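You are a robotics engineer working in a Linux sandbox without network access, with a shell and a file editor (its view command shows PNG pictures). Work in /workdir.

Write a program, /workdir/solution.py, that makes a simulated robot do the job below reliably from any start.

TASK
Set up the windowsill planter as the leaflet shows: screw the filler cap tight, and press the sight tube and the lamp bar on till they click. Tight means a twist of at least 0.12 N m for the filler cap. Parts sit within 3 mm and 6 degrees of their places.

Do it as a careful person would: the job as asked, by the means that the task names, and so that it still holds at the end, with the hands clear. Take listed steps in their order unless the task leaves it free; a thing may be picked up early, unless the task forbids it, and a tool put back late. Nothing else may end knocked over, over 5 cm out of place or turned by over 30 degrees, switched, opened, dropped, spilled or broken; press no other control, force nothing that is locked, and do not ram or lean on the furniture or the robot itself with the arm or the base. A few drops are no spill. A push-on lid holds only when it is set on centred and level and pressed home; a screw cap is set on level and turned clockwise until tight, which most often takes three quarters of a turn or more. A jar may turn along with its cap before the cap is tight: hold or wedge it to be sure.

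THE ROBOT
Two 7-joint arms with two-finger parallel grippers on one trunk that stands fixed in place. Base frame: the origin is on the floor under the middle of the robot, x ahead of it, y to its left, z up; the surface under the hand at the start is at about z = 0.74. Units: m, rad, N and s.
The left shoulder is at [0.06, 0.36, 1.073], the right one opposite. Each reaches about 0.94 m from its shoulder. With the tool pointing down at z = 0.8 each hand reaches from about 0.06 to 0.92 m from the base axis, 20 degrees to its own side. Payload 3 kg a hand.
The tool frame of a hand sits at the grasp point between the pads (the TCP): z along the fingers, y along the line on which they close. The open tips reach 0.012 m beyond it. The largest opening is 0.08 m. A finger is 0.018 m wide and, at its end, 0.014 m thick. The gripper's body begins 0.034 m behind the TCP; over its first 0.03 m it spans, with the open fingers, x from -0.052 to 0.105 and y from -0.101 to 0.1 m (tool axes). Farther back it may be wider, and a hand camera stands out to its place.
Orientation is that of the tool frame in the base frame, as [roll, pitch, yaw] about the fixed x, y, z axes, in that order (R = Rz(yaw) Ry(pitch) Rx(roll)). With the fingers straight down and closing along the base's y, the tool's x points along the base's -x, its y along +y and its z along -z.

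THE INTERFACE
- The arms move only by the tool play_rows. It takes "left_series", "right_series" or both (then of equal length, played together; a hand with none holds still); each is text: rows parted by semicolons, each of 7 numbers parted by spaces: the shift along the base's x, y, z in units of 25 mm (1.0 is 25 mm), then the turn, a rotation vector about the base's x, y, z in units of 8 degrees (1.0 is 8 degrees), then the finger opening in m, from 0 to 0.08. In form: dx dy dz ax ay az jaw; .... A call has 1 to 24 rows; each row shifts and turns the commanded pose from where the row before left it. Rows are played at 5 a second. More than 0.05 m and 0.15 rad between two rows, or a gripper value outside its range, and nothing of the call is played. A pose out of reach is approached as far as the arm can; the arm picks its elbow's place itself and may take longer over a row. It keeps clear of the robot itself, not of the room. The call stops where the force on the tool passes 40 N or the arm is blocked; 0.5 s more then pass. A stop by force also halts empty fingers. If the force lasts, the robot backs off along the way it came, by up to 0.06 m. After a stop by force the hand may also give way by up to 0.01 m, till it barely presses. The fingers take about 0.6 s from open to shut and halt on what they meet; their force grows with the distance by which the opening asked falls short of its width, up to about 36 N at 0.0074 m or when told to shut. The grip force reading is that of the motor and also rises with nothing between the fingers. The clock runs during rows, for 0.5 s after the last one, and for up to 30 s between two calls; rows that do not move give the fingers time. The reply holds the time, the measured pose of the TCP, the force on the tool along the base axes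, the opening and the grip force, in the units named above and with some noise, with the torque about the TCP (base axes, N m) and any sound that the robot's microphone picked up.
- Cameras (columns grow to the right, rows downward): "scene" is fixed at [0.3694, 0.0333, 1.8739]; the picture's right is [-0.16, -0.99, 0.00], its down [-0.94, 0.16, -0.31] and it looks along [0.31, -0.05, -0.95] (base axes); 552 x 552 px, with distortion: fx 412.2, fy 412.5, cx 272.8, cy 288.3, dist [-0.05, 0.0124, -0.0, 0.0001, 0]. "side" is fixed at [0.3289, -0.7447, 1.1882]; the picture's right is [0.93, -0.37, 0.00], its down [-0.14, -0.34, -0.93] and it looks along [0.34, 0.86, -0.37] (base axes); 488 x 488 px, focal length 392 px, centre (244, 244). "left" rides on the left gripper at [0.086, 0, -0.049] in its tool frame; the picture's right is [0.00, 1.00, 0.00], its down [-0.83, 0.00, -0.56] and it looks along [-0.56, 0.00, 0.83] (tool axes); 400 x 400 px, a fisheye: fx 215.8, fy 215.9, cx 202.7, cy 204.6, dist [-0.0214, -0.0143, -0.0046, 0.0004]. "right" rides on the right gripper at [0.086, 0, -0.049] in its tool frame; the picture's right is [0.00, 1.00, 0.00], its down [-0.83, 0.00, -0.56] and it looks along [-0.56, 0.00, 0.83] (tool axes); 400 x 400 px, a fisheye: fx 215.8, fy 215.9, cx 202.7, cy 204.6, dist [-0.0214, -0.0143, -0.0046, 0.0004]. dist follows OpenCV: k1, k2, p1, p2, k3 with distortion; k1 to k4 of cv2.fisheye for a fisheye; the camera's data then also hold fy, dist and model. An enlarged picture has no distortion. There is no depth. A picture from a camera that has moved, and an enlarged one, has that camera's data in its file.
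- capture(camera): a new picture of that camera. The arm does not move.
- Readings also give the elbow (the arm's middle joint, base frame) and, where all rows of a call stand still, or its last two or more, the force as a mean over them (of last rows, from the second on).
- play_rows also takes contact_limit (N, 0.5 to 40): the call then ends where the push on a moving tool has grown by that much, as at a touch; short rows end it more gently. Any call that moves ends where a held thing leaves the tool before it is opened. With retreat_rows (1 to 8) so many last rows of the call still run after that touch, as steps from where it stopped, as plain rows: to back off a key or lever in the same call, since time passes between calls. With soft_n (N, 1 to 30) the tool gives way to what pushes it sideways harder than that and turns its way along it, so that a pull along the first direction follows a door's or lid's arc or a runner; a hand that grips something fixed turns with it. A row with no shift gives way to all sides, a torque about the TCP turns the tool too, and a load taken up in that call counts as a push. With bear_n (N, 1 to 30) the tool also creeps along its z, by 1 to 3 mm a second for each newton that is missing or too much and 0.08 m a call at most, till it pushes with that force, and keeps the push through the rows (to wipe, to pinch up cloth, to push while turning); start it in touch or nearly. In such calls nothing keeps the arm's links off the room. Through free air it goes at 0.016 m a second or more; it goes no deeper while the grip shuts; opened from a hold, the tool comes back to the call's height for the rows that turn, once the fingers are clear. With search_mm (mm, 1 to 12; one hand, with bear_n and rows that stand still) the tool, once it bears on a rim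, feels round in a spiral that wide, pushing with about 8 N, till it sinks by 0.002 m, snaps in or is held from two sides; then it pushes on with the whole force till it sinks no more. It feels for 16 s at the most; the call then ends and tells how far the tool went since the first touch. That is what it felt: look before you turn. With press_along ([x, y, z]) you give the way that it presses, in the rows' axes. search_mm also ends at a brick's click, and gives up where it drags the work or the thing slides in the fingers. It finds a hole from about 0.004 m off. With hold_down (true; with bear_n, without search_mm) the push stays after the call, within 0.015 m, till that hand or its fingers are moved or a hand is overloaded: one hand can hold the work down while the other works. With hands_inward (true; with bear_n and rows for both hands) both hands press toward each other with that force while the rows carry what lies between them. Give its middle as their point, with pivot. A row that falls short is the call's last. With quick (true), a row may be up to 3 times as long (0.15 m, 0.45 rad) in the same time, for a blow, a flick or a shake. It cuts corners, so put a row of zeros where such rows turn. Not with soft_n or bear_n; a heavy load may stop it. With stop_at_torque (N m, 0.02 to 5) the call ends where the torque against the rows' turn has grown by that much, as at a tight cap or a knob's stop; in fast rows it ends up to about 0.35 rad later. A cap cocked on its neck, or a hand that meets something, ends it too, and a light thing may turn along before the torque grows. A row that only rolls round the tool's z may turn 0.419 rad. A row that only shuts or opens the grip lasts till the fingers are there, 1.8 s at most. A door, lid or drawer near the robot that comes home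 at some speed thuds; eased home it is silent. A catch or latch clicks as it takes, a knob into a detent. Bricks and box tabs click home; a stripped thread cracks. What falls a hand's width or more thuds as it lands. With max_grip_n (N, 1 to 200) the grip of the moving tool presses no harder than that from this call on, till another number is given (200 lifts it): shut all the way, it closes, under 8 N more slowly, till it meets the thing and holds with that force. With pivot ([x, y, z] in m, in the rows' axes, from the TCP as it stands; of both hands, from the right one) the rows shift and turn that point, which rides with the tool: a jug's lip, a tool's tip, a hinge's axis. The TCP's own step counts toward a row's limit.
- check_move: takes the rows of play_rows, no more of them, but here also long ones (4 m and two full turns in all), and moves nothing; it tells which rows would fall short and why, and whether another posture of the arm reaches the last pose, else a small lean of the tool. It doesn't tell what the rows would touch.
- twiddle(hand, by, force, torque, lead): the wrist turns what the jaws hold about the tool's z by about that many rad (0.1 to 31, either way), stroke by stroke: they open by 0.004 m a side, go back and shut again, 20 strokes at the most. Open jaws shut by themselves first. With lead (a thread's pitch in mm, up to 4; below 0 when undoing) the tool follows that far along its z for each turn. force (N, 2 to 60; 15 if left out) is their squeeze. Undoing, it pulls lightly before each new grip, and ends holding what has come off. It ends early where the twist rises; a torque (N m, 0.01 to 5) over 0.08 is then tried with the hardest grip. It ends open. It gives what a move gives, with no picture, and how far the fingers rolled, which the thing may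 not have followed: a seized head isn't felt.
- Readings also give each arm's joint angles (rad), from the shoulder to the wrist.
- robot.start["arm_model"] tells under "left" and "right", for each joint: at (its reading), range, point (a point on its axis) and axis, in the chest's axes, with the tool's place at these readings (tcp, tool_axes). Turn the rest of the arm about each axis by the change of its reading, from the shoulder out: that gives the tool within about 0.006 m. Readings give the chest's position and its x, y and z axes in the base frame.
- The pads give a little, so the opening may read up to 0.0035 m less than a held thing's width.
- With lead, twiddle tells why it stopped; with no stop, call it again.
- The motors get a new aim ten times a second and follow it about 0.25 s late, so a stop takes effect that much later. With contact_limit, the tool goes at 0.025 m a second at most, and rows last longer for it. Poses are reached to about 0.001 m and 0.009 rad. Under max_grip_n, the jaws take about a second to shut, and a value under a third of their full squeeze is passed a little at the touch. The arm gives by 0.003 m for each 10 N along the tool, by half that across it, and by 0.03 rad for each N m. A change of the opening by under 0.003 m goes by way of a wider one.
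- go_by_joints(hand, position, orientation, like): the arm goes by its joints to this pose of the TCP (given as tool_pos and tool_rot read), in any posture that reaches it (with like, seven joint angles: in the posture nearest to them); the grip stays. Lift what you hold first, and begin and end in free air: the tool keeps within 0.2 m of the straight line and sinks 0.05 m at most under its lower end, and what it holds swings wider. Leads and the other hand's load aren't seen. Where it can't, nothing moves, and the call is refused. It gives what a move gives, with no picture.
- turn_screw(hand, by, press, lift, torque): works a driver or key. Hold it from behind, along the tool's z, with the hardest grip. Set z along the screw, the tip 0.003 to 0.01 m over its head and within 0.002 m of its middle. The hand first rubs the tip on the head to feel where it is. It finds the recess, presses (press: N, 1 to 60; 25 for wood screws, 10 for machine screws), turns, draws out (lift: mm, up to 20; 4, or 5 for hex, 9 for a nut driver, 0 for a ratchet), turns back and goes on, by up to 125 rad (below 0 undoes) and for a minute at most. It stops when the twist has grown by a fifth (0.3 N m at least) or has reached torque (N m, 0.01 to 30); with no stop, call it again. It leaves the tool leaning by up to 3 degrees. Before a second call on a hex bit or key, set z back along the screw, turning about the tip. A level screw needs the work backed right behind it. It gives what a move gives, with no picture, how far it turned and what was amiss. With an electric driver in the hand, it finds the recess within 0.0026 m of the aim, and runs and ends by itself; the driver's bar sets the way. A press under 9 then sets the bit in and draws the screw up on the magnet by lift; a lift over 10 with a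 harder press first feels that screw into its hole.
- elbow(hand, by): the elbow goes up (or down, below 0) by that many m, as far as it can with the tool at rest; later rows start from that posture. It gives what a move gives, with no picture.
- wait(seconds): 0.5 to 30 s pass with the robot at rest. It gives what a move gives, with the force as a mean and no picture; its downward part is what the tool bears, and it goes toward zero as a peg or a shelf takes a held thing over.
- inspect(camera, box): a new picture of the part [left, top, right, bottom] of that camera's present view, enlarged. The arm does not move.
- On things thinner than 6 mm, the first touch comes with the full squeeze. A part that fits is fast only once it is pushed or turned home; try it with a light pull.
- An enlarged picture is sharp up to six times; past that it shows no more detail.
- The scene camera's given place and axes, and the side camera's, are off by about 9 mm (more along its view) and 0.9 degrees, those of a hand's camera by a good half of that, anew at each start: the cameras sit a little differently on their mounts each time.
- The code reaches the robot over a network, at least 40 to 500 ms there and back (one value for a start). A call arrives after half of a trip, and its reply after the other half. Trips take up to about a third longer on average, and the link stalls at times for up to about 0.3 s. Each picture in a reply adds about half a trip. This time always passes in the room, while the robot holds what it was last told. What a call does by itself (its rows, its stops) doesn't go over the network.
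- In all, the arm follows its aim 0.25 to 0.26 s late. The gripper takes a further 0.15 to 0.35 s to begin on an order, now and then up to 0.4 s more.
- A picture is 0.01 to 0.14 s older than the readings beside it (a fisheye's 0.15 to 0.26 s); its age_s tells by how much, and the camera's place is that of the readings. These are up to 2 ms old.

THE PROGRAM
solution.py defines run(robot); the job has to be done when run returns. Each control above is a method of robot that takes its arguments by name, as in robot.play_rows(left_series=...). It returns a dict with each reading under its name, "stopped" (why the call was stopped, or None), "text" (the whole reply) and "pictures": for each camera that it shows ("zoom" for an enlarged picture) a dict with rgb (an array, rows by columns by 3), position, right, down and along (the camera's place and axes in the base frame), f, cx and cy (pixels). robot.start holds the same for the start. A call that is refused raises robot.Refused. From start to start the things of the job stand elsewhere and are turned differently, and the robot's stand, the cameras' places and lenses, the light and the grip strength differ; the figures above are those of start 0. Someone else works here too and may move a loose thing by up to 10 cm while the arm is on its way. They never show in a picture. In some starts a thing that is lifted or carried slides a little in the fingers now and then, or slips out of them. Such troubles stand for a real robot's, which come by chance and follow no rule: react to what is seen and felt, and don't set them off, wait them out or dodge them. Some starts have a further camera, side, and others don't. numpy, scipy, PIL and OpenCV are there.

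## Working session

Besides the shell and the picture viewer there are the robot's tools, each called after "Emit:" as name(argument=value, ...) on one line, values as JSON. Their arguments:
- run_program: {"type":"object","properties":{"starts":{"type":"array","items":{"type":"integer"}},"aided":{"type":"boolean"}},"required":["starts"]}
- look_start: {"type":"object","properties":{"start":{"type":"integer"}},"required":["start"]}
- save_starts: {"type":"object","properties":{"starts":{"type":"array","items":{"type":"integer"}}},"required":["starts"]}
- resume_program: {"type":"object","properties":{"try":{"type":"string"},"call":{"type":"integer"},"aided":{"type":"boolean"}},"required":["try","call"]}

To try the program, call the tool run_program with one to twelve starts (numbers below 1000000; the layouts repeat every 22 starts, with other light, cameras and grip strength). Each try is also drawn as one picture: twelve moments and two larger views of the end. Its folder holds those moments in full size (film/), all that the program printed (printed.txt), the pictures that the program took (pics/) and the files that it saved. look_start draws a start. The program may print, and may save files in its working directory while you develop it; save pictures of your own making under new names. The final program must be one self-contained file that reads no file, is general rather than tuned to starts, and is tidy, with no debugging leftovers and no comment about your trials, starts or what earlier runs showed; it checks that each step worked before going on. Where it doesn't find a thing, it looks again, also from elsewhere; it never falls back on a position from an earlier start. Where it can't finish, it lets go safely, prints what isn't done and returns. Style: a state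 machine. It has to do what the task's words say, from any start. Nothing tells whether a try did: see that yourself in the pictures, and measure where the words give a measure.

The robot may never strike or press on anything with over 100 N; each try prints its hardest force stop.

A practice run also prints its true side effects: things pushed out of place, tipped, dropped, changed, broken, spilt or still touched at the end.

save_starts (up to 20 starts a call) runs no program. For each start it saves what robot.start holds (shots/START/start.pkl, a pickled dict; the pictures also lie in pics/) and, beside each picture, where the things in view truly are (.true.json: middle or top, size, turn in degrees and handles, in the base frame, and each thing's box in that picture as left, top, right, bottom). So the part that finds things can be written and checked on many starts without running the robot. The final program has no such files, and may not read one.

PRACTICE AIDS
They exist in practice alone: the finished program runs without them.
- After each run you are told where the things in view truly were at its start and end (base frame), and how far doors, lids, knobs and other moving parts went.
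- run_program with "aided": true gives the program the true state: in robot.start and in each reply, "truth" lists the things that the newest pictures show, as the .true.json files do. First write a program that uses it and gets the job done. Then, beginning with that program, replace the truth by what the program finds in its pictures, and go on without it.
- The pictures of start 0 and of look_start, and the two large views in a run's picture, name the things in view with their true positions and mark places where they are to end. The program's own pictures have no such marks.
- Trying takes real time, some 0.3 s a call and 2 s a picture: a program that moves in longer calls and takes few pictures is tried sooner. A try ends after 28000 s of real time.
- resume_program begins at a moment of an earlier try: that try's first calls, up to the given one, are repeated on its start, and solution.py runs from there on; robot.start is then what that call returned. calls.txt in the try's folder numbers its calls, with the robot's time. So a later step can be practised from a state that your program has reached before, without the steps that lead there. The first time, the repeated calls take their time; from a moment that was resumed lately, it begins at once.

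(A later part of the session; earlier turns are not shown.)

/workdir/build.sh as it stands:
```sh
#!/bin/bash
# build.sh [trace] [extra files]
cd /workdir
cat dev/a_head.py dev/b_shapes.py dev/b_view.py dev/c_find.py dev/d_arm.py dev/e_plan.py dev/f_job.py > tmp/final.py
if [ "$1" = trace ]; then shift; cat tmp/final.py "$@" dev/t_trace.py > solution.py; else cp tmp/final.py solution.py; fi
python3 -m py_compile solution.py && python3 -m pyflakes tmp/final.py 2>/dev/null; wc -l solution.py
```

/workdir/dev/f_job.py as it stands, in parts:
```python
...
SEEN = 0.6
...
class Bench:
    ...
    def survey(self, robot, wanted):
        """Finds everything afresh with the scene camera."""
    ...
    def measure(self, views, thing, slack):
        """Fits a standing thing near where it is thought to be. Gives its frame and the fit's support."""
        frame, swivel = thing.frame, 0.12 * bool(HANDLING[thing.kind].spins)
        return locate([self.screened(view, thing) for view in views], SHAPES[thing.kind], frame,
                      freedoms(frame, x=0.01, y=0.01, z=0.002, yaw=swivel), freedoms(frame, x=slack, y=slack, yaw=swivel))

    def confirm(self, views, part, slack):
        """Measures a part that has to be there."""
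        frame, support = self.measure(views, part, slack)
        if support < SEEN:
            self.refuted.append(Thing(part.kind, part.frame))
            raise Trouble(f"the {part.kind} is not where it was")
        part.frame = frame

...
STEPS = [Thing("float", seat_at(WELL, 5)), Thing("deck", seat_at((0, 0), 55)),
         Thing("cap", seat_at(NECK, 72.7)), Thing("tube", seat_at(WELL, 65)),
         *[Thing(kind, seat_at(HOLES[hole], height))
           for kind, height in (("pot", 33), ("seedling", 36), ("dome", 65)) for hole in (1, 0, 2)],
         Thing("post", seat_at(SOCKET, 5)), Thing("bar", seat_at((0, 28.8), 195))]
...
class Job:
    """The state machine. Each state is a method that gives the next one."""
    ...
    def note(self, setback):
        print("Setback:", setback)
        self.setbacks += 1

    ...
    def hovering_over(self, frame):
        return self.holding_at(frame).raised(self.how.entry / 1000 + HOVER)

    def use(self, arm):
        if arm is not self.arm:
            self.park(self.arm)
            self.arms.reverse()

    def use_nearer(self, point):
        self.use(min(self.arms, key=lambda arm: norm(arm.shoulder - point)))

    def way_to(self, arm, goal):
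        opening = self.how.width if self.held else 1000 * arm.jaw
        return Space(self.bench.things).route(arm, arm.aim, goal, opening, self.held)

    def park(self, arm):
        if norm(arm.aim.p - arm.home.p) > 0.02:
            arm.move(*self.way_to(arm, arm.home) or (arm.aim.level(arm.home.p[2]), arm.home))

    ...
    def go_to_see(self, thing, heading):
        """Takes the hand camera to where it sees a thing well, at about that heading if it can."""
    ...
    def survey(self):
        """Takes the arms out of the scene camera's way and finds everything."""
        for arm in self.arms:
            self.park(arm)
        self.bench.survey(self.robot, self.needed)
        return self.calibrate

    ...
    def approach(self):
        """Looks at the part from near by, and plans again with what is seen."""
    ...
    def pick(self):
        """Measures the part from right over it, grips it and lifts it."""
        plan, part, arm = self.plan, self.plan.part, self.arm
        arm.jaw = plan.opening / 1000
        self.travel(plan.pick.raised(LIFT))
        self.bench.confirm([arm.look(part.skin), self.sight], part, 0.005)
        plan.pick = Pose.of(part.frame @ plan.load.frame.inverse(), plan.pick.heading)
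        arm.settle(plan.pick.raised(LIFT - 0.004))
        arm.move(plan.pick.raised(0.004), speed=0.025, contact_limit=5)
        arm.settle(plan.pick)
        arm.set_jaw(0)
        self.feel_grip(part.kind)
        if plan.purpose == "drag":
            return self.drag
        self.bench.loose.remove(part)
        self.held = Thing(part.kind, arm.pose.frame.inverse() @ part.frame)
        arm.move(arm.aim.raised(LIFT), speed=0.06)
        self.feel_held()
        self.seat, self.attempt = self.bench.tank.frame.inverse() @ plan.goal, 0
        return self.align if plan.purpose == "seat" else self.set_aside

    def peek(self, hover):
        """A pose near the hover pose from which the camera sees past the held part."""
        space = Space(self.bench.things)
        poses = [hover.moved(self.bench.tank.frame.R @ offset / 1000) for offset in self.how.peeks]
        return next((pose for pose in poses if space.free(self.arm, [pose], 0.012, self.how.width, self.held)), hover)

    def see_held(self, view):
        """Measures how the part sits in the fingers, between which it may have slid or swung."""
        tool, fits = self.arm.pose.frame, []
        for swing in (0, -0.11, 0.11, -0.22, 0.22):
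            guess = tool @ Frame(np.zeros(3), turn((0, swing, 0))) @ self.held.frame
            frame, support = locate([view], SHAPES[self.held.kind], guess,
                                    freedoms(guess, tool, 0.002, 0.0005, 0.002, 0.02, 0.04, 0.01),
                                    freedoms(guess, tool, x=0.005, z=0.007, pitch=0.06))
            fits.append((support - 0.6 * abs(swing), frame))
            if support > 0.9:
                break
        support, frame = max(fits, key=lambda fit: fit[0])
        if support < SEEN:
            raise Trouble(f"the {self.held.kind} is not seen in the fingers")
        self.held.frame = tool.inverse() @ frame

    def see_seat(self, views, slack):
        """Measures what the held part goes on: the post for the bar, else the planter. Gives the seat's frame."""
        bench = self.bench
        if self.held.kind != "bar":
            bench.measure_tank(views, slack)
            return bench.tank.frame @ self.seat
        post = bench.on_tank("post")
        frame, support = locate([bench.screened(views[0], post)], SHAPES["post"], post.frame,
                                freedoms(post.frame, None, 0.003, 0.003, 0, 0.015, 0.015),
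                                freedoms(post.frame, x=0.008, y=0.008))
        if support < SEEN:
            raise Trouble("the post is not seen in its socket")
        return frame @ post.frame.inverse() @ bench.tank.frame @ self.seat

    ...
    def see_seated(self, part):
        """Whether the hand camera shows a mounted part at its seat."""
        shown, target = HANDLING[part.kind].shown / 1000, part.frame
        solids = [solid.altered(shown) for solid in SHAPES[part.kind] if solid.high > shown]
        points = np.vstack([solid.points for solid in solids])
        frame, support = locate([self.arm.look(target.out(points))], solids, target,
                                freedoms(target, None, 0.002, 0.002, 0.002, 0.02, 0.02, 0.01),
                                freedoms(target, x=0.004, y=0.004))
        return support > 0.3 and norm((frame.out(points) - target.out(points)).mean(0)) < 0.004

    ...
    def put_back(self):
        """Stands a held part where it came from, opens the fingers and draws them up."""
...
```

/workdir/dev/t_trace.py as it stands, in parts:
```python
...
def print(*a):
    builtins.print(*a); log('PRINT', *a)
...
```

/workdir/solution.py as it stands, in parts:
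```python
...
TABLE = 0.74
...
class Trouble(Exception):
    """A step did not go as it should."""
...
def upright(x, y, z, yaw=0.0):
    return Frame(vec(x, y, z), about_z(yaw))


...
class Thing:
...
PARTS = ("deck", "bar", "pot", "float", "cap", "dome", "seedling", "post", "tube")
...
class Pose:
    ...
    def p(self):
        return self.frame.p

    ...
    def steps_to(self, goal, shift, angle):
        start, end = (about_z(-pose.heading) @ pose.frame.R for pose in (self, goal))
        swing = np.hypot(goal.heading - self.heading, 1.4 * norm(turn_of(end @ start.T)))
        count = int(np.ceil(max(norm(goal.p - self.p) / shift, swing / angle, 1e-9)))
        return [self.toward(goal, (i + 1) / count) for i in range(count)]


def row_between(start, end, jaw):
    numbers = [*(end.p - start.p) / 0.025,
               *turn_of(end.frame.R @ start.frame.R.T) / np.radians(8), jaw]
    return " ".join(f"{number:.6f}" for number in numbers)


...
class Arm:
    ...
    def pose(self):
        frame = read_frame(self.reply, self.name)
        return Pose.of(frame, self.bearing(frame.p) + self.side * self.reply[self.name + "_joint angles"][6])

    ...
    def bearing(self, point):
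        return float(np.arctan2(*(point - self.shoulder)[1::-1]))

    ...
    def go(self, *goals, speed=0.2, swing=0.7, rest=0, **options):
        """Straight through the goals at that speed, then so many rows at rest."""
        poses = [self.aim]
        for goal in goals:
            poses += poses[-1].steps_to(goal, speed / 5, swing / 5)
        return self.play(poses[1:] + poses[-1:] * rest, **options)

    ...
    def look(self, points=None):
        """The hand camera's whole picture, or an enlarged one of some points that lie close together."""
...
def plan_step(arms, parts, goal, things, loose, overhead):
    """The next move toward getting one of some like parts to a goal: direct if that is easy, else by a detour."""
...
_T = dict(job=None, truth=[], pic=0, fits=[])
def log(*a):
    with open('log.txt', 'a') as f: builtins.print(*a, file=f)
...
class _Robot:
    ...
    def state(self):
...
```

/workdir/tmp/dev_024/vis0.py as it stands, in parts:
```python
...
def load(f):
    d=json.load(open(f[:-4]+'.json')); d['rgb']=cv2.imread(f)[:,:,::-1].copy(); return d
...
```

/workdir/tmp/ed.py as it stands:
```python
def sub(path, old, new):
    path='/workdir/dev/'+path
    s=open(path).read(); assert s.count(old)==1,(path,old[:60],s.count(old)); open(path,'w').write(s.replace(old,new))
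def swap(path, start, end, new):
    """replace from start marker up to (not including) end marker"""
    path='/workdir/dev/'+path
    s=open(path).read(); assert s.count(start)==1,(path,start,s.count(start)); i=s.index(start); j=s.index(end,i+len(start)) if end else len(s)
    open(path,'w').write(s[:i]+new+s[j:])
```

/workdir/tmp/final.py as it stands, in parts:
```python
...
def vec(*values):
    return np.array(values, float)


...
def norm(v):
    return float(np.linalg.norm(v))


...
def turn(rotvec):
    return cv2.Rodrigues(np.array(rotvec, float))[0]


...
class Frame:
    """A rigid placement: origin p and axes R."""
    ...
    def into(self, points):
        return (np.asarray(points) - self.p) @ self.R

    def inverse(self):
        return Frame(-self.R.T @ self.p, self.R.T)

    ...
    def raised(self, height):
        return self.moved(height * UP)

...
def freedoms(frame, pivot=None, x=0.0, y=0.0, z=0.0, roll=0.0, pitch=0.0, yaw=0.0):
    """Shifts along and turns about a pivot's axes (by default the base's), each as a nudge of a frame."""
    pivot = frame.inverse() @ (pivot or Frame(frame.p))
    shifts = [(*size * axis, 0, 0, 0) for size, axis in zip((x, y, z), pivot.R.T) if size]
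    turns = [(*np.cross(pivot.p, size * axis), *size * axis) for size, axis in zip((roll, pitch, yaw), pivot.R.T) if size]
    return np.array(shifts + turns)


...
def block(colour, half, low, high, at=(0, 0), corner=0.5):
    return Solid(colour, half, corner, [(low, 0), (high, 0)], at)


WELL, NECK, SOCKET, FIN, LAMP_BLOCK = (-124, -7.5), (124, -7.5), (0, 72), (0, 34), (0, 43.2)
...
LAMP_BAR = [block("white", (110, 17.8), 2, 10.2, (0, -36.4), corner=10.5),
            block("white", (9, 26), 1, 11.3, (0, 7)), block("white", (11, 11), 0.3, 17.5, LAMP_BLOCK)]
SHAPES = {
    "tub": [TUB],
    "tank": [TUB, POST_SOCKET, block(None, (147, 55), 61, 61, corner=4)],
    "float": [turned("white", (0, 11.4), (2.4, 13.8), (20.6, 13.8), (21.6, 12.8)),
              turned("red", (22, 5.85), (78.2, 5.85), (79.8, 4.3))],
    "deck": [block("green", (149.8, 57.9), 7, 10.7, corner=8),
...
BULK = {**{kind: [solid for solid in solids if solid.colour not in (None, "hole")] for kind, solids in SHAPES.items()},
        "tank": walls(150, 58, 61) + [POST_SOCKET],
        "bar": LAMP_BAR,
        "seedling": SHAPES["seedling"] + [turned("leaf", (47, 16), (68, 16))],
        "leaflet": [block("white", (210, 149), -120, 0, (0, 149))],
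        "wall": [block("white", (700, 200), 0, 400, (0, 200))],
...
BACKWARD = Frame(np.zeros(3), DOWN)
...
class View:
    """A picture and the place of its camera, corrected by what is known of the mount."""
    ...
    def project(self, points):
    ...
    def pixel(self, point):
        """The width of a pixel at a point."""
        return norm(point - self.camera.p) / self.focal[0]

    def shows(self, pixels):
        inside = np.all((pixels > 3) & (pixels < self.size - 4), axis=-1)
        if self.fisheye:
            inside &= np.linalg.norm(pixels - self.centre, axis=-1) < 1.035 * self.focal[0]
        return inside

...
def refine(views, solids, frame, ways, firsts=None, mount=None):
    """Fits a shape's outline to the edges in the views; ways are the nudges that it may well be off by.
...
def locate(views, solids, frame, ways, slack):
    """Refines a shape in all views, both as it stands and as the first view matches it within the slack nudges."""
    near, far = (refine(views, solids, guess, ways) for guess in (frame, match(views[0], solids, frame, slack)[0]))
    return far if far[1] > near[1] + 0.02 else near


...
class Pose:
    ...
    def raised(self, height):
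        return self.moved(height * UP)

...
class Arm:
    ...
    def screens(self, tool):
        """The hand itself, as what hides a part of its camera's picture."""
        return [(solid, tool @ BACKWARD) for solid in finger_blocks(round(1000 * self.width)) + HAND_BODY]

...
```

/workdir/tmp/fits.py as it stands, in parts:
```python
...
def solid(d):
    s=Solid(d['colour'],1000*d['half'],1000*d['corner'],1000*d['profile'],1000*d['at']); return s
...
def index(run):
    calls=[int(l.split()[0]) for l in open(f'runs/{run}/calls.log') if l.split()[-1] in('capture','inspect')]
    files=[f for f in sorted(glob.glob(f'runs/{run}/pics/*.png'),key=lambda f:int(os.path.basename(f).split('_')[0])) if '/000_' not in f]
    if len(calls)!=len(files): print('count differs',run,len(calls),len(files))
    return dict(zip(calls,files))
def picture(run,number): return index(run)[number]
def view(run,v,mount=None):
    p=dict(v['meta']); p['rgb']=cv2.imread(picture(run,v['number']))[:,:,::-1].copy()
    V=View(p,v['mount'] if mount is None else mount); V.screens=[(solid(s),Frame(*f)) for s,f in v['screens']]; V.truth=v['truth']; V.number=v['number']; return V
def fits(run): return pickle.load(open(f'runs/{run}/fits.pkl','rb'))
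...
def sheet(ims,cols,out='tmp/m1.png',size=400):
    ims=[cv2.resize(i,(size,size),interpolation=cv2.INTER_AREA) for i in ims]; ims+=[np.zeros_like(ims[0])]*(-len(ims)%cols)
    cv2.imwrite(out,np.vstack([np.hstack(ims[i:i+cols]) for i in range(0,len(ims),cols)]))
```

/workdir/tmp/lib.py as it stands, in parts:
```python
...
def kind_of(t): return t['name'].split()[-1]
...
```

View /workdir/tmp/m1.png

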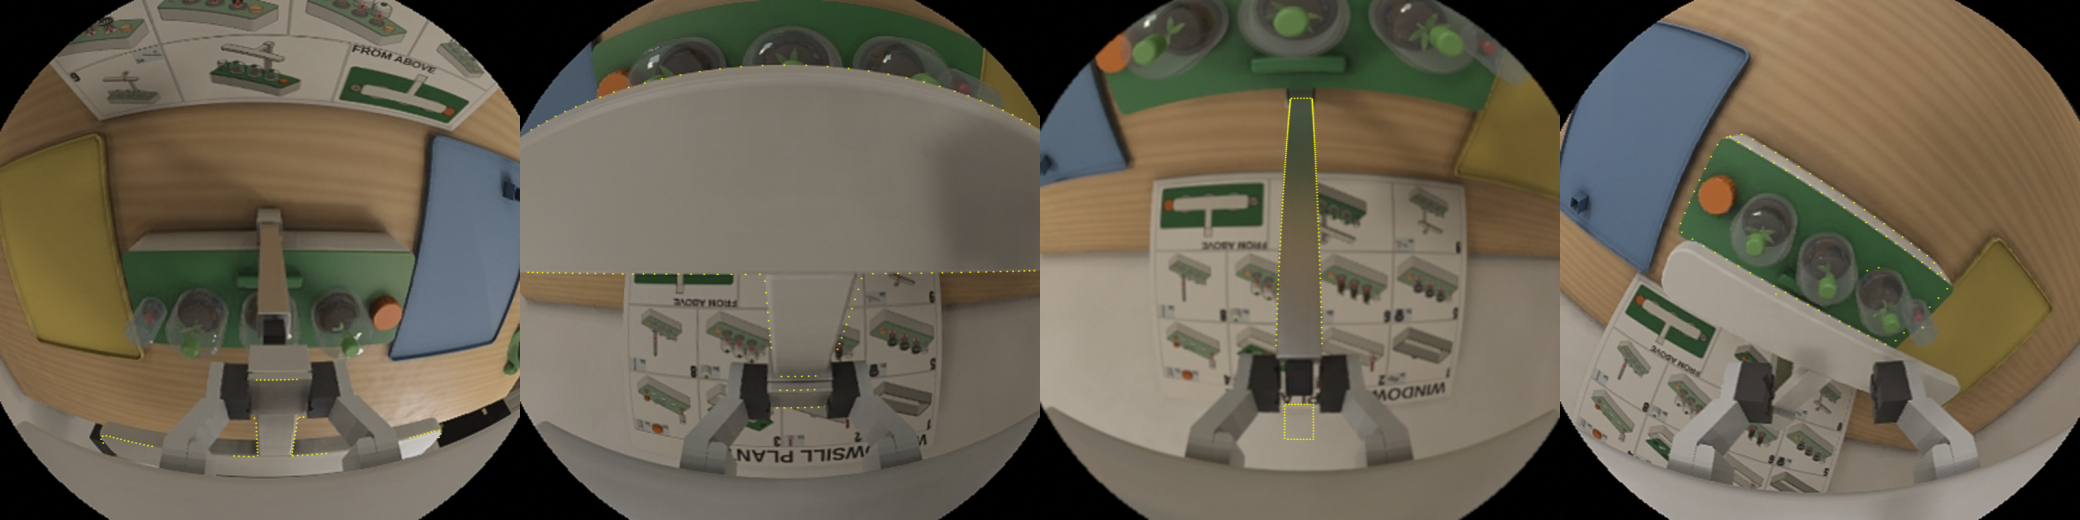

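```bash
cd /workdir/tmp; cat > t_h1.py <<'E'
from fits import *
def centre_err(kind,frame,truth):
    own=np.vstack([s.points for s in BULK[kind]]+[[(0,0,0)]]); mid=frame.out((own.min(0)+own.max(0))/2)
    t=min([t for t in truth if kind_of(t)==kind],key=lambda t:norm(mid-t['centre']))
    return 1000*(mid-t['centre']),np.degrees(frame.tilt),t['tilt']
def held_cases(kinds,runs):
    for run in runs:
        seen=set()
        for f in fits(run):
            n=f['views'][0]['number']
            if f['who']=='see_held' and f['kind'] in kinds and n not in seen:
                seen.add(n); v=view(run,f['views'][0]); tool=v.screens[0][1]@BACKWARD
                yield run,n,f['kind'],v,tool,tool.inverse()@Frame(*f['frame'])
def see(v,tool,held,S,slides=(0,),pen=3):
    out=[]
    for slide,swing in itertools.product(slides,(0,-0.11,0.11,-0.22,0.22)):
        guess=(tool@Frame(np.zeros(3),turn((0,swing,0)))@held).raised(-slide)
        frame,support=locate([v],S,guess,freedoms(guess,tool,0.002,0.0005,0.002,0.02,0.04,0.01),freedoms(guess,tool,x=0.005,z=0.007,pitch=0.06))
        out.append((support-0.6*abs(swing)-pen*slide,frame))
        if support>0.9: break
    return max(out,key=lambda f:f[0])
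RUNS=[os.path.basename(d) for d in sorted(glob.glob('runs/025_*'))]
if __name__=='__main__':
    top=SHAPES['bar']
    opts={'top':top,'full':LAMP_BAR,'mix':top[:2]+[LAMP_BAR[2]],'mix2':top[:2]+[LAMP_BAR[2],block(None,(11,11),17.5,17.5,LAMP_BLOCK)]}
    last=None
    for run,n,kind,v,tool,held in held_cases(['bar'],RUNS):
        if last==run and n not in (565,461,475,614): continue
        last=run; s=f'{run[-2:]} {n}'
        for name,S in opts.items():
            su,fr=see(v,tool,held,S); e,t,tt=centre_err(kind,fr,v.truth); s+=' | %s %.2f %s %.1f/%d'%(name,su,np.round(e,1),t,tt)
        print(s)
E
OMP_NUM_THREADS=1 timeout 500 python3 t_h1.py
```

```text
66 463 | top 0.99 [-0.2  0.3  0.8] 0.5/0 | full 1.00 [-0.1  0.3  0.7] 0.6/0 | mix 1.00 [-0.2  0.4  0.7] 0.6/0 | mix2 1.00 [-0.1  0.3  0.6] 0.7/0
67 465 | top 0.92 [-2.3  0.1  1.4] 2.1/0 | full 0.95 [ 0.2  0.2 -0.4] 1.1/0 | mix 0.88 [-0.1  0.1  2.2] 3.8/0 | mix2 0.90 [0.4 0.1 2.7] 3.3/0
67 475 | top 0.92 [-3.6  0.3  0.8] 0.2/2 | full 0.93 [-0.6  0.3 -0.9] 2.7/2 | mix 0.84 [-0.9  0.3  2. ] 1.7/2 | mix2 0.87 [-0.7  0.3  2.2] 1.5/2
76 463 | top 0.96 [ 0.5  0.3 -0.5] 2.7/0 | full 0.95 [0.3 0.2 0.6] 0.5/0 | mix 0.96 [0.3 0.2 0.6] 0.5/0 | mix2 0.95 [0.3 0.2 0.8] 0.5/0
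78 452 | top 0.89 [-3.1  0.   1.2] 1.9/0 | full 0.86 [ 0.5  0.  -0.2] 1.0/0 | mix 0.87 [-0.3  0.2  2.1] 3.2/0 | mix2 0.81 [-0.4  0.2  2. ] 3.4/0
78 461 | top 0.94 [-6.2  0.2 -1.8] 4.0/6 | full 0.80 [-1.2  1.2  5.5] 3.7/6 | mix 0.79 [-5.3  0.1 -2.5] 0.5/6 | mix2 0.78 [-4.3  0.2 -1.8] 1.0/6
78 565 | top 0.87 [-1.  -0.3  1.1] 1.0/2 | full 0.97 [-0.1 -0.5  0.4] 1.1/2 | mix 0.93 [-1.  -0.3  1. ] 0.8/2 | mix2 0.93 [-1.  -0.3  1. ] 0.8/2
79 614 | top 0.94 [0.6 0.5 0.5] 0.9/1 | full 0.96 [0.6 0.5 0.4] 0.9/1 | mix 0.95 [0.6 0.5 0.4] 0.9/1 | mix2 0.97 [0.6 0.5 0.6] 0.9/1
80 446 | top 0.97 [-0.6 -0.2 -0.1] 0.1/1 | full 1.00 [ 0.4 -0.1 -0.1] 0.3/1 | mix 1.00 [ 0.4 -0.2 -0.3] 0.3/1 | mix2 1.00 [ 0.4 -0.1 -1.2] 1.6/1
82 469 | top 0.97 [ 0.4 -0.9 -1. ] 3.0/0 | full 0.96 [ 0.3 -0.8 -1. ] 2.9/0 | mix 0.95 [ 0.4 -1.  -1. ] 2.9/0 | mix2 0.96 [ 0.4 -1.  -0.9] 2.8/0
83 528 | top 0.92 [-0.2 -0.4  0.7] 0.8/0 | full 0.93 [-0.2 -0.3  0.7] 0.9/0 | mix 0.96 [-0.2 -0.4  0.7] 0.8/0 | mix2 0.92 [-0.2 -0.3  0.7] 0.8/0
```

```bash
cd /workdir/tmp; cat > t_h2.py <<'E'
from t_h1 import *
def see2(v,tool,held,S):
    out=[]
    for slide,swing in itertools.product((0,0.013,0.026),(0,-0.11,0.11,-0.22,0.22)):
        guess=(tool@Frame(np.zeros(3),turn((0,swing,0)))@held).raised(-slide)
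        frame,support=locate([v],S,guess,freedoms(guess,tool,0.002,0.0005,0.002,0.02,0.04,0.01),freedoms(guess,tool,x=0.005,z=0.007,pitch=0.06))
        out.append((support-0.6*abs(swing)-1.5*slide,frame,slide,swing,support))
        if support>0.93: break
    return max(out,key=lambda f:f[0]),len(out)
for run,n,kind,v,tool,held in held_cases(sys.argv[1].split(','),RUNS):
    t0=time.time(); (su,fr,sl,sw,raw),k=see2(v,tool,held,LAMP_BAR if kind=='bar' else SHAPES[kind]); e,t,tt=centre_err(kind,fr,v.truth)
    if kind=='post' or k>1 or abs(e).max()>2: print(run[-2:],n,kind,'%.2f'%raw,sl,sw,k,np.round(e,1),'%.1f/%d'%(t,tt),'%.1fs'%(time.time()-t0))
E
OMP_NUM_THREADS=1 timeout 560 python3 t_h2.py post,dome,seedling,pot,tube,cap,float,deck
```

```text
66 307 seedling 0.91 0 0 15 [ 0.3 -0.4 -0.8] 0.3/0 2.7s
66 405 post 0.88 0 0 15 [-0.1 -0.5  0.3] 0.3/0 2.8s
66 424 dome 0.86 0 0 15 [0.  0.2 0.2] 1.1/1 3.1s
66 444 post 0.92 0 0 15 [-0.4 -0.3  0. ] 0.3/0 3.0s
67 208 tube 0.91 0 0 15 [0.6 0.1 0.9] 1.2/0 3.1s
67 259 pot 0.92 0 0 15 [0.5 0.8 0.2] 1.4/0 2.6s
67 441 post 0.92 0 0 3 [-0.1  0.2 -0.1] 0.8/0 0.6s
72 364 seedling 0.84 0 0 15 [-0.1  0.2  0.6] 0.9/1 2.8s
72 445 post 0.91 0.013 0 7 [ 2.  -0.1 -0.6] 0.9/0 1.6s
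72 455 post 0.95 0.013 0 6 [0.3 0.3 1.1] 0.5/2 1.4s
72 464 post 0.96 0.013 0 6 [ 1.2  0.2 -0.7] 0.4/2 1.4s
76 427 post 0.94 0 0 1 [ 0.9  0.3 -2.3] 0.5/0 0.2s
78 83 deck 0.95 0 -0.11 2 [-0.1  0.3 -1.1] 0.4/0 0.4s
78 427 post 0.94 0 0 1 [-0.7 -0.2 -0.5] 0.3/0 0.2s
79 579 post 0.94 0 0 1 [ 0.2  0.3 -0.6] 0.3/0 0.2s
80 423 post 0.96 0 0 1 [ 0.9 -0.3 -0.5] 0.5/0 0.2s
82 446 post 0.94 0 0 1 [-0.4  0.2  0.1] 0.1/0 0.2s
83 460 post 0.97 0 0 1 [ 0.6 -0.  -1.3] 0.5/0 0.2s
83 478 dome 0.85 0 0 15 [0.1 1.3 0. ] 0.3/1 2.8s
83 503 post 0.93 0 0 1 [ 0.  -0.1 -0.1] 0.2/0 0.3s
```

```bash
cd /workdir/tmp; cat > t_l0.py <<'E'
from fits import *
run='025_start69'; idx=index(run); ims=[]
P=vec(0.459,0.116,0.755)
cands=[]
for n,f in idx.items():
    if n<207: continue
    d=load(f); v=View(d); px=v.project(P[None])
    if v.shows(px)[0] and v.camera.into(P)[2]>0: cands.append((v.pixel(P),n,v,px[0]))
cands.sort(key=lambda c:c[0]); seen=[]
for sz,n,v,px in cands:
    if any(norm(v.camera.p-q)<0.02 for q in seen): continue
    seen.append(v.camera.p); r=0.05/sz; k=200/r
    M=np.array([[k,0,200-k*px[0]],[0,k,200-k*px[1]]]); ims.append(cv2.warpAffine(v.rgb[:,:,::-1].astype(np.uint8),M,(400,400),flags=cv2.INTER_CUBIC)); print(n,sz,v.camera.p)
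ims=ims[:5]
ims.append(cv2.imread(picture(run,201))); 
g=[f for f in fits('025_start66') if f['kind']=='tube' and f['who']=='see_held'][0]; ims.append(cv2.imread(picture('025_start66',g['views'][0]['number'])))
sheet(ims,4)
E
python3 t_l0.py
```

```text
348 0.00035268884012135414 [ 0.3  -0.19  1.03]
827 0.0007513648301795915 [0.27 0.3  1.06]
212 0.0009260665819191752 [ 0.85 -0.04  1.85]
574 0.0015597134858420232 [0.56 0.28 1.03]
472 0.001824927594257654 [ 0.58 -0.14  1.03]
867 0.002143848707157333 [0.28 0.44 1.03]
424 0.002765641769038161 [ 0.26 -0.36  1.06]
```

View /workdir/tmp/m1.png

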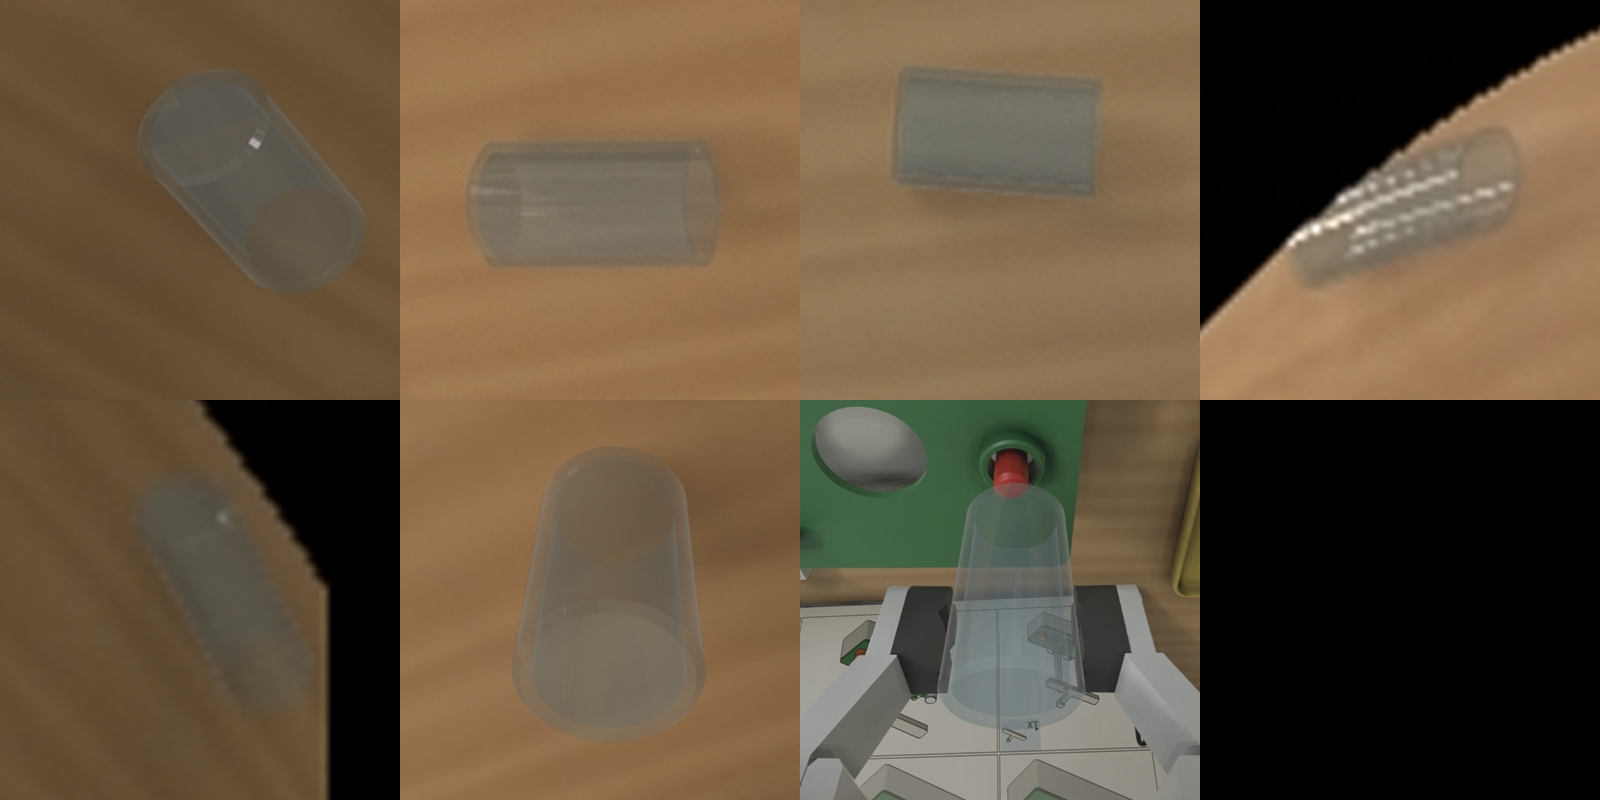

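```bash
cd /workdir/tmp; cat > t_h3.py <<'E'
from t_h1 import *
from collections import defaultdict
res=defaultdict(list)
for run in RUNS:
    for f in fits(run):
        if f['who']!='c_pick': continue
        vs=[view(run,v) for v in f['views']]; S=[solid(s) for s in f['solids']]; fr=Frame(*f['frame']); k=f['kind']
        one,su=locate(vs[:1],S,fr,f['ways'],f['slack'])
        e1=centre_err(k,one,vs[0].truth)[0]; e2=centre_err(k,Frame(*f['out']),vs[0].truth)[0]
        both=refine(vs[:1],S,Frame(*f['out']),f['ways']*1e-3)[1]
        if norm(e2[:2])>6: print('moved',run,k,'one %.2f two %.2f fixed %.2f'%(su,f['support'],both),e1,e2)
        else: res[k].append((su,norm(e1[:2]),norm(e2[:2]),both,f['support']))
for k,r in res.items():
    r=np.array(r); print(k,len(r),'sup1 min',np.sort(r[:,0])[:3],'fixed min',np.sort(r[:,3])[:3],'two min',np.sort(r[:,4])[:2],'e1 mean/max %.1f %.1f e2 %.1f %.1f'%(r[:,1].mean(),r[:,1].max(),r[:,2].mean(),r[:,2].max()))
E
OMP_NUM_THREADS=1 timeout 560 python3 t_h3.py
```

```text
moved 025_start68 deck one 0.34 two 0.61 fixed 0.12 [ 1.09 30.92  0.15] [-3.25 29.76 -0.8 ]
moved 025_start72 pot one 0.15 two 0.52 fixed 0.12 [-54.14  84.99   0.33] [-50.86  83.1    0.31]
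moved 025_start76 bar one 0.24 two 0.54 fixed 0.11 [-53.33  -6.55  -1.25] [-53.7   -7.38  -1.48]
moved 025_start79 bar one 0.39 two 0.48 fixed 0.00 [ 20.22 -89.67   2.51] [ 23.14 -82.78  -0.42]
float 12 sup1 min [0.99 1.   1.  ] fixed min [0.99 1.   1.  ] two min [0.84 0.92] e1 mean/max 0.4 0.6 e2 0.4 0.6
deck 15 sup1 min [0.75 0.76 0.78] fixed min [0.54 0.62 0.64] two min [0.75 0.79] e1 mean/max 0.6 1.0 e2 0.6 1.1
cap 10 sup1 min [0.84 0.88 0.94] fixed min [0.84 0.9  0.93] two min [0.82 0.84] e1 mean/max 0.9 1.4 e2 0.8 1.3
tube 10 sup1 min [0.98 0.99 1.  ] fixed min [0.98 0.99 1.  ] two min [0.93 0.94] e1 mean/max 0.5 0.9 e2 0.5 0.9
pot 28 sup1 min [0.77 0.96 0.96] fixed min [0.75 0.76 0.96] two min [0.71 0.79] e1 mean/max 0.8 1.7 e2 0.8 2.2
seedling 28 sup1 min [0.87 0.9  0.91] fixed min [0.85 0.9  0.91] two min [0.86 0.91] e1 mean/max 0.5 1.2 e2 0.5 1.2
dome 27 sup1 min [0.87 0.88 0.91] fixed min [0.73 0.88 0.93] two min [0.8  0.83] e1 mean/max 0.4 1.0 e2 0.4 0.8
post 11 sup1 min [0.82 0.88 0.88] fixed min [0.44 0.81 0.83] two min [0.64 0.86] e1 mean/max 0.5 0.9 e2 0.6 1.0
bar 10 sup1 min [0.89 0.9  0.96] fixed min [0.85 0.9  0.94] two min [0.94 0.95] e1 mean/max 0.6 2.4 e2 0.5 1.1
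```

```bash
cd /workdir; cp -r dev tmp/dev_025; python3 - <<'E'
import sys; sys.path.insert(0,'/workdir/tmp')
from ed import *
swap('f_job.py','    def see_held(self, view):','    def see_seat(','''    def see_held(self, view):
        """Measures how the part sits in the fingers, between which it may have slid or swung."""
        tool, fits = self.arm.pose.frame, []
        solids = LAMP_BAR if self.held.kind == "bar" else SHAPES[self.held.kind]
        for slide, swing in itertools.product((0, 0.013, 0.026), (0, -0.11, 0.11, -0.22, 0.22)):
            guess = (tool @ Frame(np.zeros(3), turn((0, swing, 0))) @ self.held.frame).raised(-slide)
            frame, support = locate([view], solids, guess, freedoms(guess, tool, 0.002, 0.0005, 0.002, 0.02, 0.04, 0.01),
                                    freedoms(guess, tool, x=0.005, z=0.007, pitch=0.06))
            fits.append((support - 0.6 * abs(swing) - 1.5 * slide, frame))
            if support > 0.93:
                break
        support, frame = max(fits, key=lambda fit: fit[0])
        if support < SEEN:
            raise Trouble(f"the {self.held.kind} is not seen in the fingers")
        self.held.frame = tool.inverse() @ frame

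''')
sub('f_job.py','''        self.bench.confirm([arm.look(part.skin), self.sight], part, 0.005)
''','''        close = arm.look(part.skin)
        self.bench.confirm([close], part, 0.005)
        part.frame, _ = self.bench.measure([close, self.sight], part, 0.002)
''')
sub('f_job.py','''        return support > 0.3 and norm((frame.out(points) - target.out(points)).mean(0)) < 0.004''',
'''        sway = 0.015 * (target.p[2] - TABLE)
        return support > 0.3 and norm((frame.out(points) - target.out(points)).mean(0)) < 0.0035 + sway''')
E
cat tmp/ed.py; cat tmp/w.py
cat > dev/t_drop.py <<'E'
# practice only: makes fallen parts to learn from
def run(robot):
    robot = _Robot(robot); job = _T['job'] = Job(robot); bench = job.bench
    seed = int(1e4 * abs(robot.start['right_tool_pos'][0] + robot.start['left_tool_pos'][1])); rng = np.random.default_rng(seed)
    records = []
    def record(tag, v):
        records.append(dict(tag=tag, number=v.number, meta=v.meta, mount=v.mount, truth=v.truth, wood=job.arm.wood, screens=[(dict(s.__dict__, points=None), (f.p, f.R)) for s, f in v.screens]))
    def until(test, state):
        for _ in range(60):
            if test(state): return
            try: state = state()
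            except job.troubles as e: job.note(e); state = job.recover
    def drop(step):
        parts = [p for p in bench.loose if p.kind == step.kind]
        plan = parts and plan_step(job.arms, parts[:1], bench.tank.frame @ step.frame, bench.things, bench.loose, bench.overhead)
        if not plan or plan.purpose != 'seat': return log('skip', step.kind)
        job.plan = plan; job.use(plan.arm)
        if job.approach() != job.pick: return
        job.pick(); arm = job.arm
        way = job.way_to(arm, job.peek(job.hovering_over(bench.tank.frame @ job.seat)))
        poses = [arm.aim]
        for g in (way[0], way[0], way[1], way[1], way[2]): poses += poses[-1].steps_to(g, 0.14 / 5, 0.7 / 5)
        k = int(rng.integers(0, min(len(poses) - 1, 24))); k = 0 if rng.random() < 0.25 else k
        w = arm.width + 0.005; path = (poses + poses[-1:] * 4)[:k + 5]
        rows = [row_between(a, b, 0 if i < k else w) for i, (a, b) in enumerate(zip(path, path[1:]))]
        for i in range(0, len(rows), 24): arm.reply = robot.play_rows(**{arm.name + '_series': ';'.join(rows[i:i + 24])})
        arm.aim, arm.jaw = path[-1], w; at = (path[min(k + 2, len(path) - 1)].frame @ job.held.frame).p
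        log('DROPPED', step.kind, 'row', k, 'of', len(poses), 'at', 1000 * at); job.held = None
        records.append(dict(tag='drop', kind=step.kind, at=at))
        arm.go(arm.aim.raised(0.03), rest=3)
    try:
        until(lambda s: s == job.choose, job.survey)
        decked = seed % 3 != 0
        if decked: until(lambda s: s == job.choose and len(job.steps) == len(STEPS) - 2, job.choose)
        order = [s for s in job.steps if s.kind not in ('deck', 'bar')] + [s for s in job.steps if s.kind in ('bar', 'deck')]
        order.sort(key=lambda s: s.kind != 'post')
        for step in order:
            try: drop(step)
            except job.troubles as e: log('drop failed', step.kind, e); job.put_back()
        for arm in job.arms: job.park(arm)
        records.append(dict(tag='state', mounts={a.name: (a.mount, a.wood) for a in job.arms}, drift=bench.drift, tank=(bench.tank.frame.p, bench.tank.frame.R), mounted=[(t.kind, t.frame.p, t.frame.R) for t in bench.mounted], call=robot.n))
        try: bench.survey(robot, job.needed)
        except job.troubles as e: log('survey failed', e)
        truth = robot.capture(camera='scene')['truth']
        records.append(dict(tag='truth', truth=truth, last=robot.n))
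        for t in truth:
            kind = t['name'].split()[-1]
            if kind not in PARTS or kind in [m.kind for m in bench.mounted]: continue
            log('REST', kind, np.round(t['centre'], 3), 'tilt', t['tilt'], 'foot', t['foot_top_z'])
            if t['centre'][2] < 0.7 or (t['tilt'] < 3 and t['foot_top_z'][0] < 0.747): continue
            try:
                thing = Thing(kind if kind in ('deck', 'bar') else 'dome', upright(*t['centre'][:2], TABLE, np.radians(t['yaw'])))
                job.use_nearer(thing.frame.p); job.go_to_see(thing, job.arm.bearing(thing.frame.p))
                record(('wide', t['name']), job.arm.look())
                if kind not in ('deck', 'bar', 'post'): record(('zoom', t['name']), job.arm.look(vec(*t['centre']) + 0.045 * np.vstack([np.eye(3), -np.eye(3)])))
            except job.troubles as e: log('look failed', e)
        for arm in job.arms: job.park(arm)
    finally:
        pickle.dump(records, open('records.pkl', 'wb')); pickle.dump(_T['fits'], open('fits.pkl', 'wb')); log('END', robot.t, robot.n)
E
cat > build2.sh <<'E'
#!/bin/bash
# build2.sh harness : trace build with another run()
cd /workdir; ./build.sh trace tmp/w.py >/dev/null; cat "$@" >> solution.py; python3 -m py_compile solution.py; wc -l solution.py
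E
chmod +x build2.sh; echo "WATCHDOG=2000" > tmp/w.py; ./build2.sh dev/t_drop.py
```

```text
def sub(path, old, new):
    path='/workdir/dev/'+path
    s=open(path).read(); assert s.count(old)==1,(path,old[:60],s.count(old)); open(path,'w').write(s.replace(old,new))
def swap(path, start, end, new):
    """replace from start marker up to (not including) end marker"""
    path='/workdir/dev/'+path
    s=open(path).read(); assert s.count(start)==1,(path,start,s.count(start)); i=s.index(start); j=s.index(end,i+len(start)) if end else len(s)
    open(path,'w').write(s[:i]+new+s[j:])
WATCHDOG = 3300
1916 solution.py
```

Emit:
run_program(starts=[66,67,79,82], aided=true)

```text
start 66: the program ran to its end; ended at 544 s after 270 calls; force stops 0; side effects: none; picture: runs/026_start66/film.png
truly, at the start (base frame, m): planter tank middle [0.725, 0.138, 0.77], turned -94.0 degrees; level float middle [0.505, 0.265, 0.78], turned -18.0 degrees; planter deck middle [0.724, 0.552, 0.756], turned 0.0 degrees; net pot middle [0.499, 0.052, 0.761], turned 93.0 degrees; seedling middle [0.588, 0.044, 0.774], turned -146.0 degrees; seedling dome middle [0.617, -0.097, 0.776], turned -90.0 degrees; net pot middle [0.601, 0.273, 0.761], turned 10.0 degrees; seedling middle [0.838, 0.076, 0.774], turned 98.0 degrees; seedling dome middle [0.731, -0.112, 0.776], turned 16.0 degrees; net pot middle [0.852, 0.44, 0.765], turned -151.0 degrees; seedling middle [0.487, -0.198, 0.774], turned 33.0 degrees; seedling dome middle [0.944, -0.181, 0.772], turned -31.0 degrees; lamp post middle [0.837, -0.22, 0.845], turned -90.0 degrees; sight tube middle [0.717, 0.452, 0.769], turned 141.0 degrees; filler cap middle [0.85, 0.278, 0.748], turned 71.0 degrees; lamp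 bar middle [0.712, -0.246, 0.753], turned 0.0 degrees
truly, at the end (base frame, m): planter tank middle [0.725, 0.138, 0.77], turned -94.0 degrees; level float middle [0.711, 0.262, 0.785], turned -105.0 degrees; planter deck middle [0.712, 0.138, 0.807], turned -93.0 degrees; net pot middle [0.708, 0.209, 0.794], turned 88.0 degrees; seedling middle [0.633, 0.056, 0.774], turned -149.0 degrees; seedling dome middle [0.602, 0.01, 0.767], turned 10.0 degrees; net pot middle [0.6, 0.275, 0.761], turned 10.0 degrees; seedling middle [0.838, 0.046, 0.755], turned 97.0 degrees; seedling dome middle [0.731, -0.112, 0.776], turned 16.0 degrees; net pot middle [0.681, 0.141, 0.825], turned -73.0 degrees; seedling middle [0.489, -0.206, 0.774], turned 36.0 degrees; seedling dome middle [0.944, -0.177, 0.772], turned -31.0 degrees; lamp post middle [0.939, -0.224, 0.763], turned -91.0 degrees; sight tube middle [0.716, 0.327, 0.765], turned -138.0 degrees; filler cap middle [0.82, 0.219, 0.748], turned 56.0 degrees; lamp bar middle [0.712, -0.246, 0.753], turned 0.0 degrees

start 67: the program ran to its end; ended at 539 s after 271 calls; force stops 0; side effects: pl post was dropped, not set down; pl lamp was dropped, not set down; pl deck was dropped, not set down; picture: runs/026_start67/film.png
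truly, at the start (base frame, m): planter tank middle [0.664, 0.136, 0.77], turned -92.0 degrees; level float middle [0.482, 0.288, 0.78], turned 41.0 degrees; planter deck middle [0.667, 0.513, 0.756], turned 0.0 degrees; net pot middle [0.679, 0.349, 0.765], turned -6.0 degrees; seedling middle [0.515, -0.008, 0.774], turned 87.0 degrees; seedling dome middle [0.362, -0.034, 0.772], turned -158.0 degrees; net pot middle [0.77, 0.391, 0.765], turned 67.0 degrees; seedling middle [0.634, -0.138, 0.778], turned 125.0 degrees; seedling dome middle [0.793, -0.014, 0.772], turned 35.0 degrees; net pot middle [0.787, 0.191, 0.761], turned 119.0 degrees; seedling middle [0.812, -0.297, 0.778], turned -77.0 degrees; seedling dome middle [0.452, 0.002, 0.772], turned 91.0 degrees; lamp post middle [0.787, -0.22, 0.845], turned -90.0 degrees; sight tube middle [0.522, 0.081, 0.765], turned 10.0 degrees; filler cap middle [0.46, 0.166, 0.748], turned -110.0 degrees; lamp bar middle [0.662, -0.246, 0.753], turned 0.0 degrees
truly, at the end (base frame, m): planter tank middle [0.664, 0.136, 0.77], turned -92.0 degrees; level float middle [0.671, 0.269, 0.765], turned -99.0 degrees; planter deck middle [0.449, 0.119, 0.752], turned -112.0 degrees; net pot middle [0.681, 0.161, 0.766], turned 65.0 degrees; seedling middle [0.513, -0.027, 0.755], turned 111.0 degrees; seedling dome middle [0.56, 0.115, 0.767], turned -94.0 degrees; net pot middle [0.661, 0.214, 0.766], turned 76.0 degrees; seedling middle [0.635, -0.137, 0.778], turned 125.0 degrees; seedling dome middle [0.799, -0.009, 0.772], turned 29.0 degrees; net pot middle [0.727, 0.299, 0.761], turned 28.0 degrees; seedling middle [0.692, -0.036, 0.774], turned -63.0 degrees; seedling dome middle [0.627, 0.197, 0.786], turned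 106.0 degrees; lamp post middle [0.819, -0.123, 0.76], turned 48.0 degrees; sight tube middle [0.646, 0.139, 0.76], turned 52.0 degrees; filler cap middle [0.642, 0.009, 0.753], turned -112.0 degrees; lamp bar middle [0.68, -0.223, 0.766], turned 20.0 degrees

start 79: the program ran to its end; ended at 845 s after 345 calls; force stops 0; side effects: none; picture: runs/026_start79/film.png
truly, at the start (base frame, m): planter tank middle [0.657, 0.035, 0.77], turned -90.0 degrees; level float middle [0.52, 0.076, 0.78], turned -25.0 degrees; planter deck middle [0.667, 0.413, 0.756], turned 0.0 degrees; net pot middle [0.485, 0.169, 0.761], turned 63.0 degrees; seedling middle [0.524, -0.224, 0.778], turned -157.0 degrees; seedling dome middle [0.429, -0.235, 0.772], turned 102.0 degrees; net pot middle [0.557, 0.276, 0.765], turned -24.0 degrees; seedling middle [0.669, -0.178, 0.778], turned 34.0 degrees; seedling dome middle [0.527, -0.096, 0.772], turned -128.0 degrees; net pot middle [0.737, 0.308, 0.765], turned -99.0 degrees; seedling middle [0.588, -0.194, 0.778], turned 121.0 degrees; seedling dome middle [0.785, -0.196, 0.776], turned -159.0 degrees; lamp post middle [0.787, -0.32, 0.845], turned -90.0 degrees; sight tube middle [0.775, 0.031, 0.765], turned 179.0 degrees; filler cap middle [0.798, 0.117, 0.748], turned -36.0 degrees; lamp bar middle [0.662, -0.346, 0.753], turned 0.0 degrees
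truly, at the end (base frame, m): planter tank middle [0.657, 0.035, 0.77], turned -90.0 degrees; level float middle [0.637, 0.159, 0.785], turned 14.0 degrees; planter deck middle [0.644, 0.036, 0.807], turned -90.0 degrees; net pot middle [0.466, 0.078, 0.761], turned 83.0 degrees; seedling middle [0.526, -0.223, 0.778], turned -157.0 degrees; seedling dome middle [0.429, -0.233, 0.772], turned 102.0 degrees; net pot middle [0.557, 0.278, 0.765], turned -24.0 degrees; seedling middle [0.668, -0.178, 0.778], turned 34.0 degrees; seedling dome middle [0.525, -0.098, 0.772], turned -128.0 degrees; net pot middle [0.738, 0.309, 0.765], turned -99.0 degrees; seedling middle [0.62, -0.036, 0.78], turned 113.0 degrees; seedling dome middle [0.788, -0.195, 0.776], turned -159.0 degrees; lamp post middle [0.772, -0.066, 0.748], turned -142.0 degrees; sight tube middle [0.649, 0.119, 0.774], turned -109.0 degrees; filler cap middle [0.734, 0.109, 0.748], turned 55.0 degrees; lamp bar middle [0.663, -0.34, 0.753], turned 0.0 degrees
Setback: the pictures of the tank do not agree
Setback: the pictures of the tank do not agree
Setback: the pictures of the tank do not agree

start 82: the program ran to its end; ended at 516 s after 240 calls; force stops 2, the hardest at 50 N; side effects: none; picture: runs/026_start82/film.png
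truly, at the start (base frame, m): planter tank middle [0.657, 0.035, 0.77], turned -90.0 degrees; level float middle [0.582, 0.516, 0.78], turned 106.0 degrees; planter deck middle [0.655, 0.393, 0.756], turned -1.0 degrees; net pot middle [0.563, 0.297, 0.765], turned 79.0 degrees; seedling middle [0.413, -0.238, 0.774], turned 139.0 degrees; seedling dome middle [0.792, -0.22, 0.776], turned 93.0 degrees; net pot middle [0.656, 0.29, 0.765], turned -91.0 degrees; seedling middle [0.378, -0.151, 0.774], turned 159.0 degrees; seedling dome middle [0.475, -0.016, 0.772], turned -148.0 degrees; net pot middle [0.924, 0.298, 0.761], turned -180.0 degrees; seedling middle [0.788, -0.051, 0.774], turned -100.0 degrees; seedling dome middle [0.644, -0.221, 0.776], turned -10.0 degrees; lamp post middle [0.787, -0.32, 0.845], turned -90.0 degrees; sight tube middle [0.785, 0.049, 0.765], turned -83.0 degrees; filler cap middle [0.487, 0.092, 0.748], turned -88.0 degrees; lamp bar middle [0.662, -0.346, 0.753], turned 0.0 degrees
truly, at the end (base frame, m): planter tank middle [0.657, 0.037, 0.77], turned -90.0 degrees; level float middle [0.365, 0.455, 0.751], turned -154.0 degrees; planter deck middle [0.573, 0.319, 0.78], turned -21.0 degrees; net pot middle [0.639, 0.103, 0.766], turned 69.0 degrees; seedling middle [0.547, -0.026, 0.755], turned 106.0 degrees; seedling dome middle [0.792, -0.22, 0.776], turned 93.0 degrees; net pot middle [0.652, 0.298, 0.767], turned -91.0 degrees; seedling middle [0.377, -0.161, 0.774], turned 155.0 degrees; seedling dome middle [0.558, 0.079, 0.769], turned 120.0 degrees; net pot middle [0.635, -0.03, 0.766], turned 111.0 degrees; seedling middle [0.726, -0.044, 0.774], turned -150.0 degrees; seedling dome middle [0.631, -0.233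, 0.776], turned -3.0 degrees; lamp post middle [0.787, -0.32, 0.845], turned -90.0 degrees; sight tube middle [0.787, 0.079, 0.755], turned -5.0 degrees; filler cap middle [0.487, 0.092, 0.748], turned -90.0 degrees; lamp bar middle [0.708, -0.195, 0.754], turned 15.0 degrees
```

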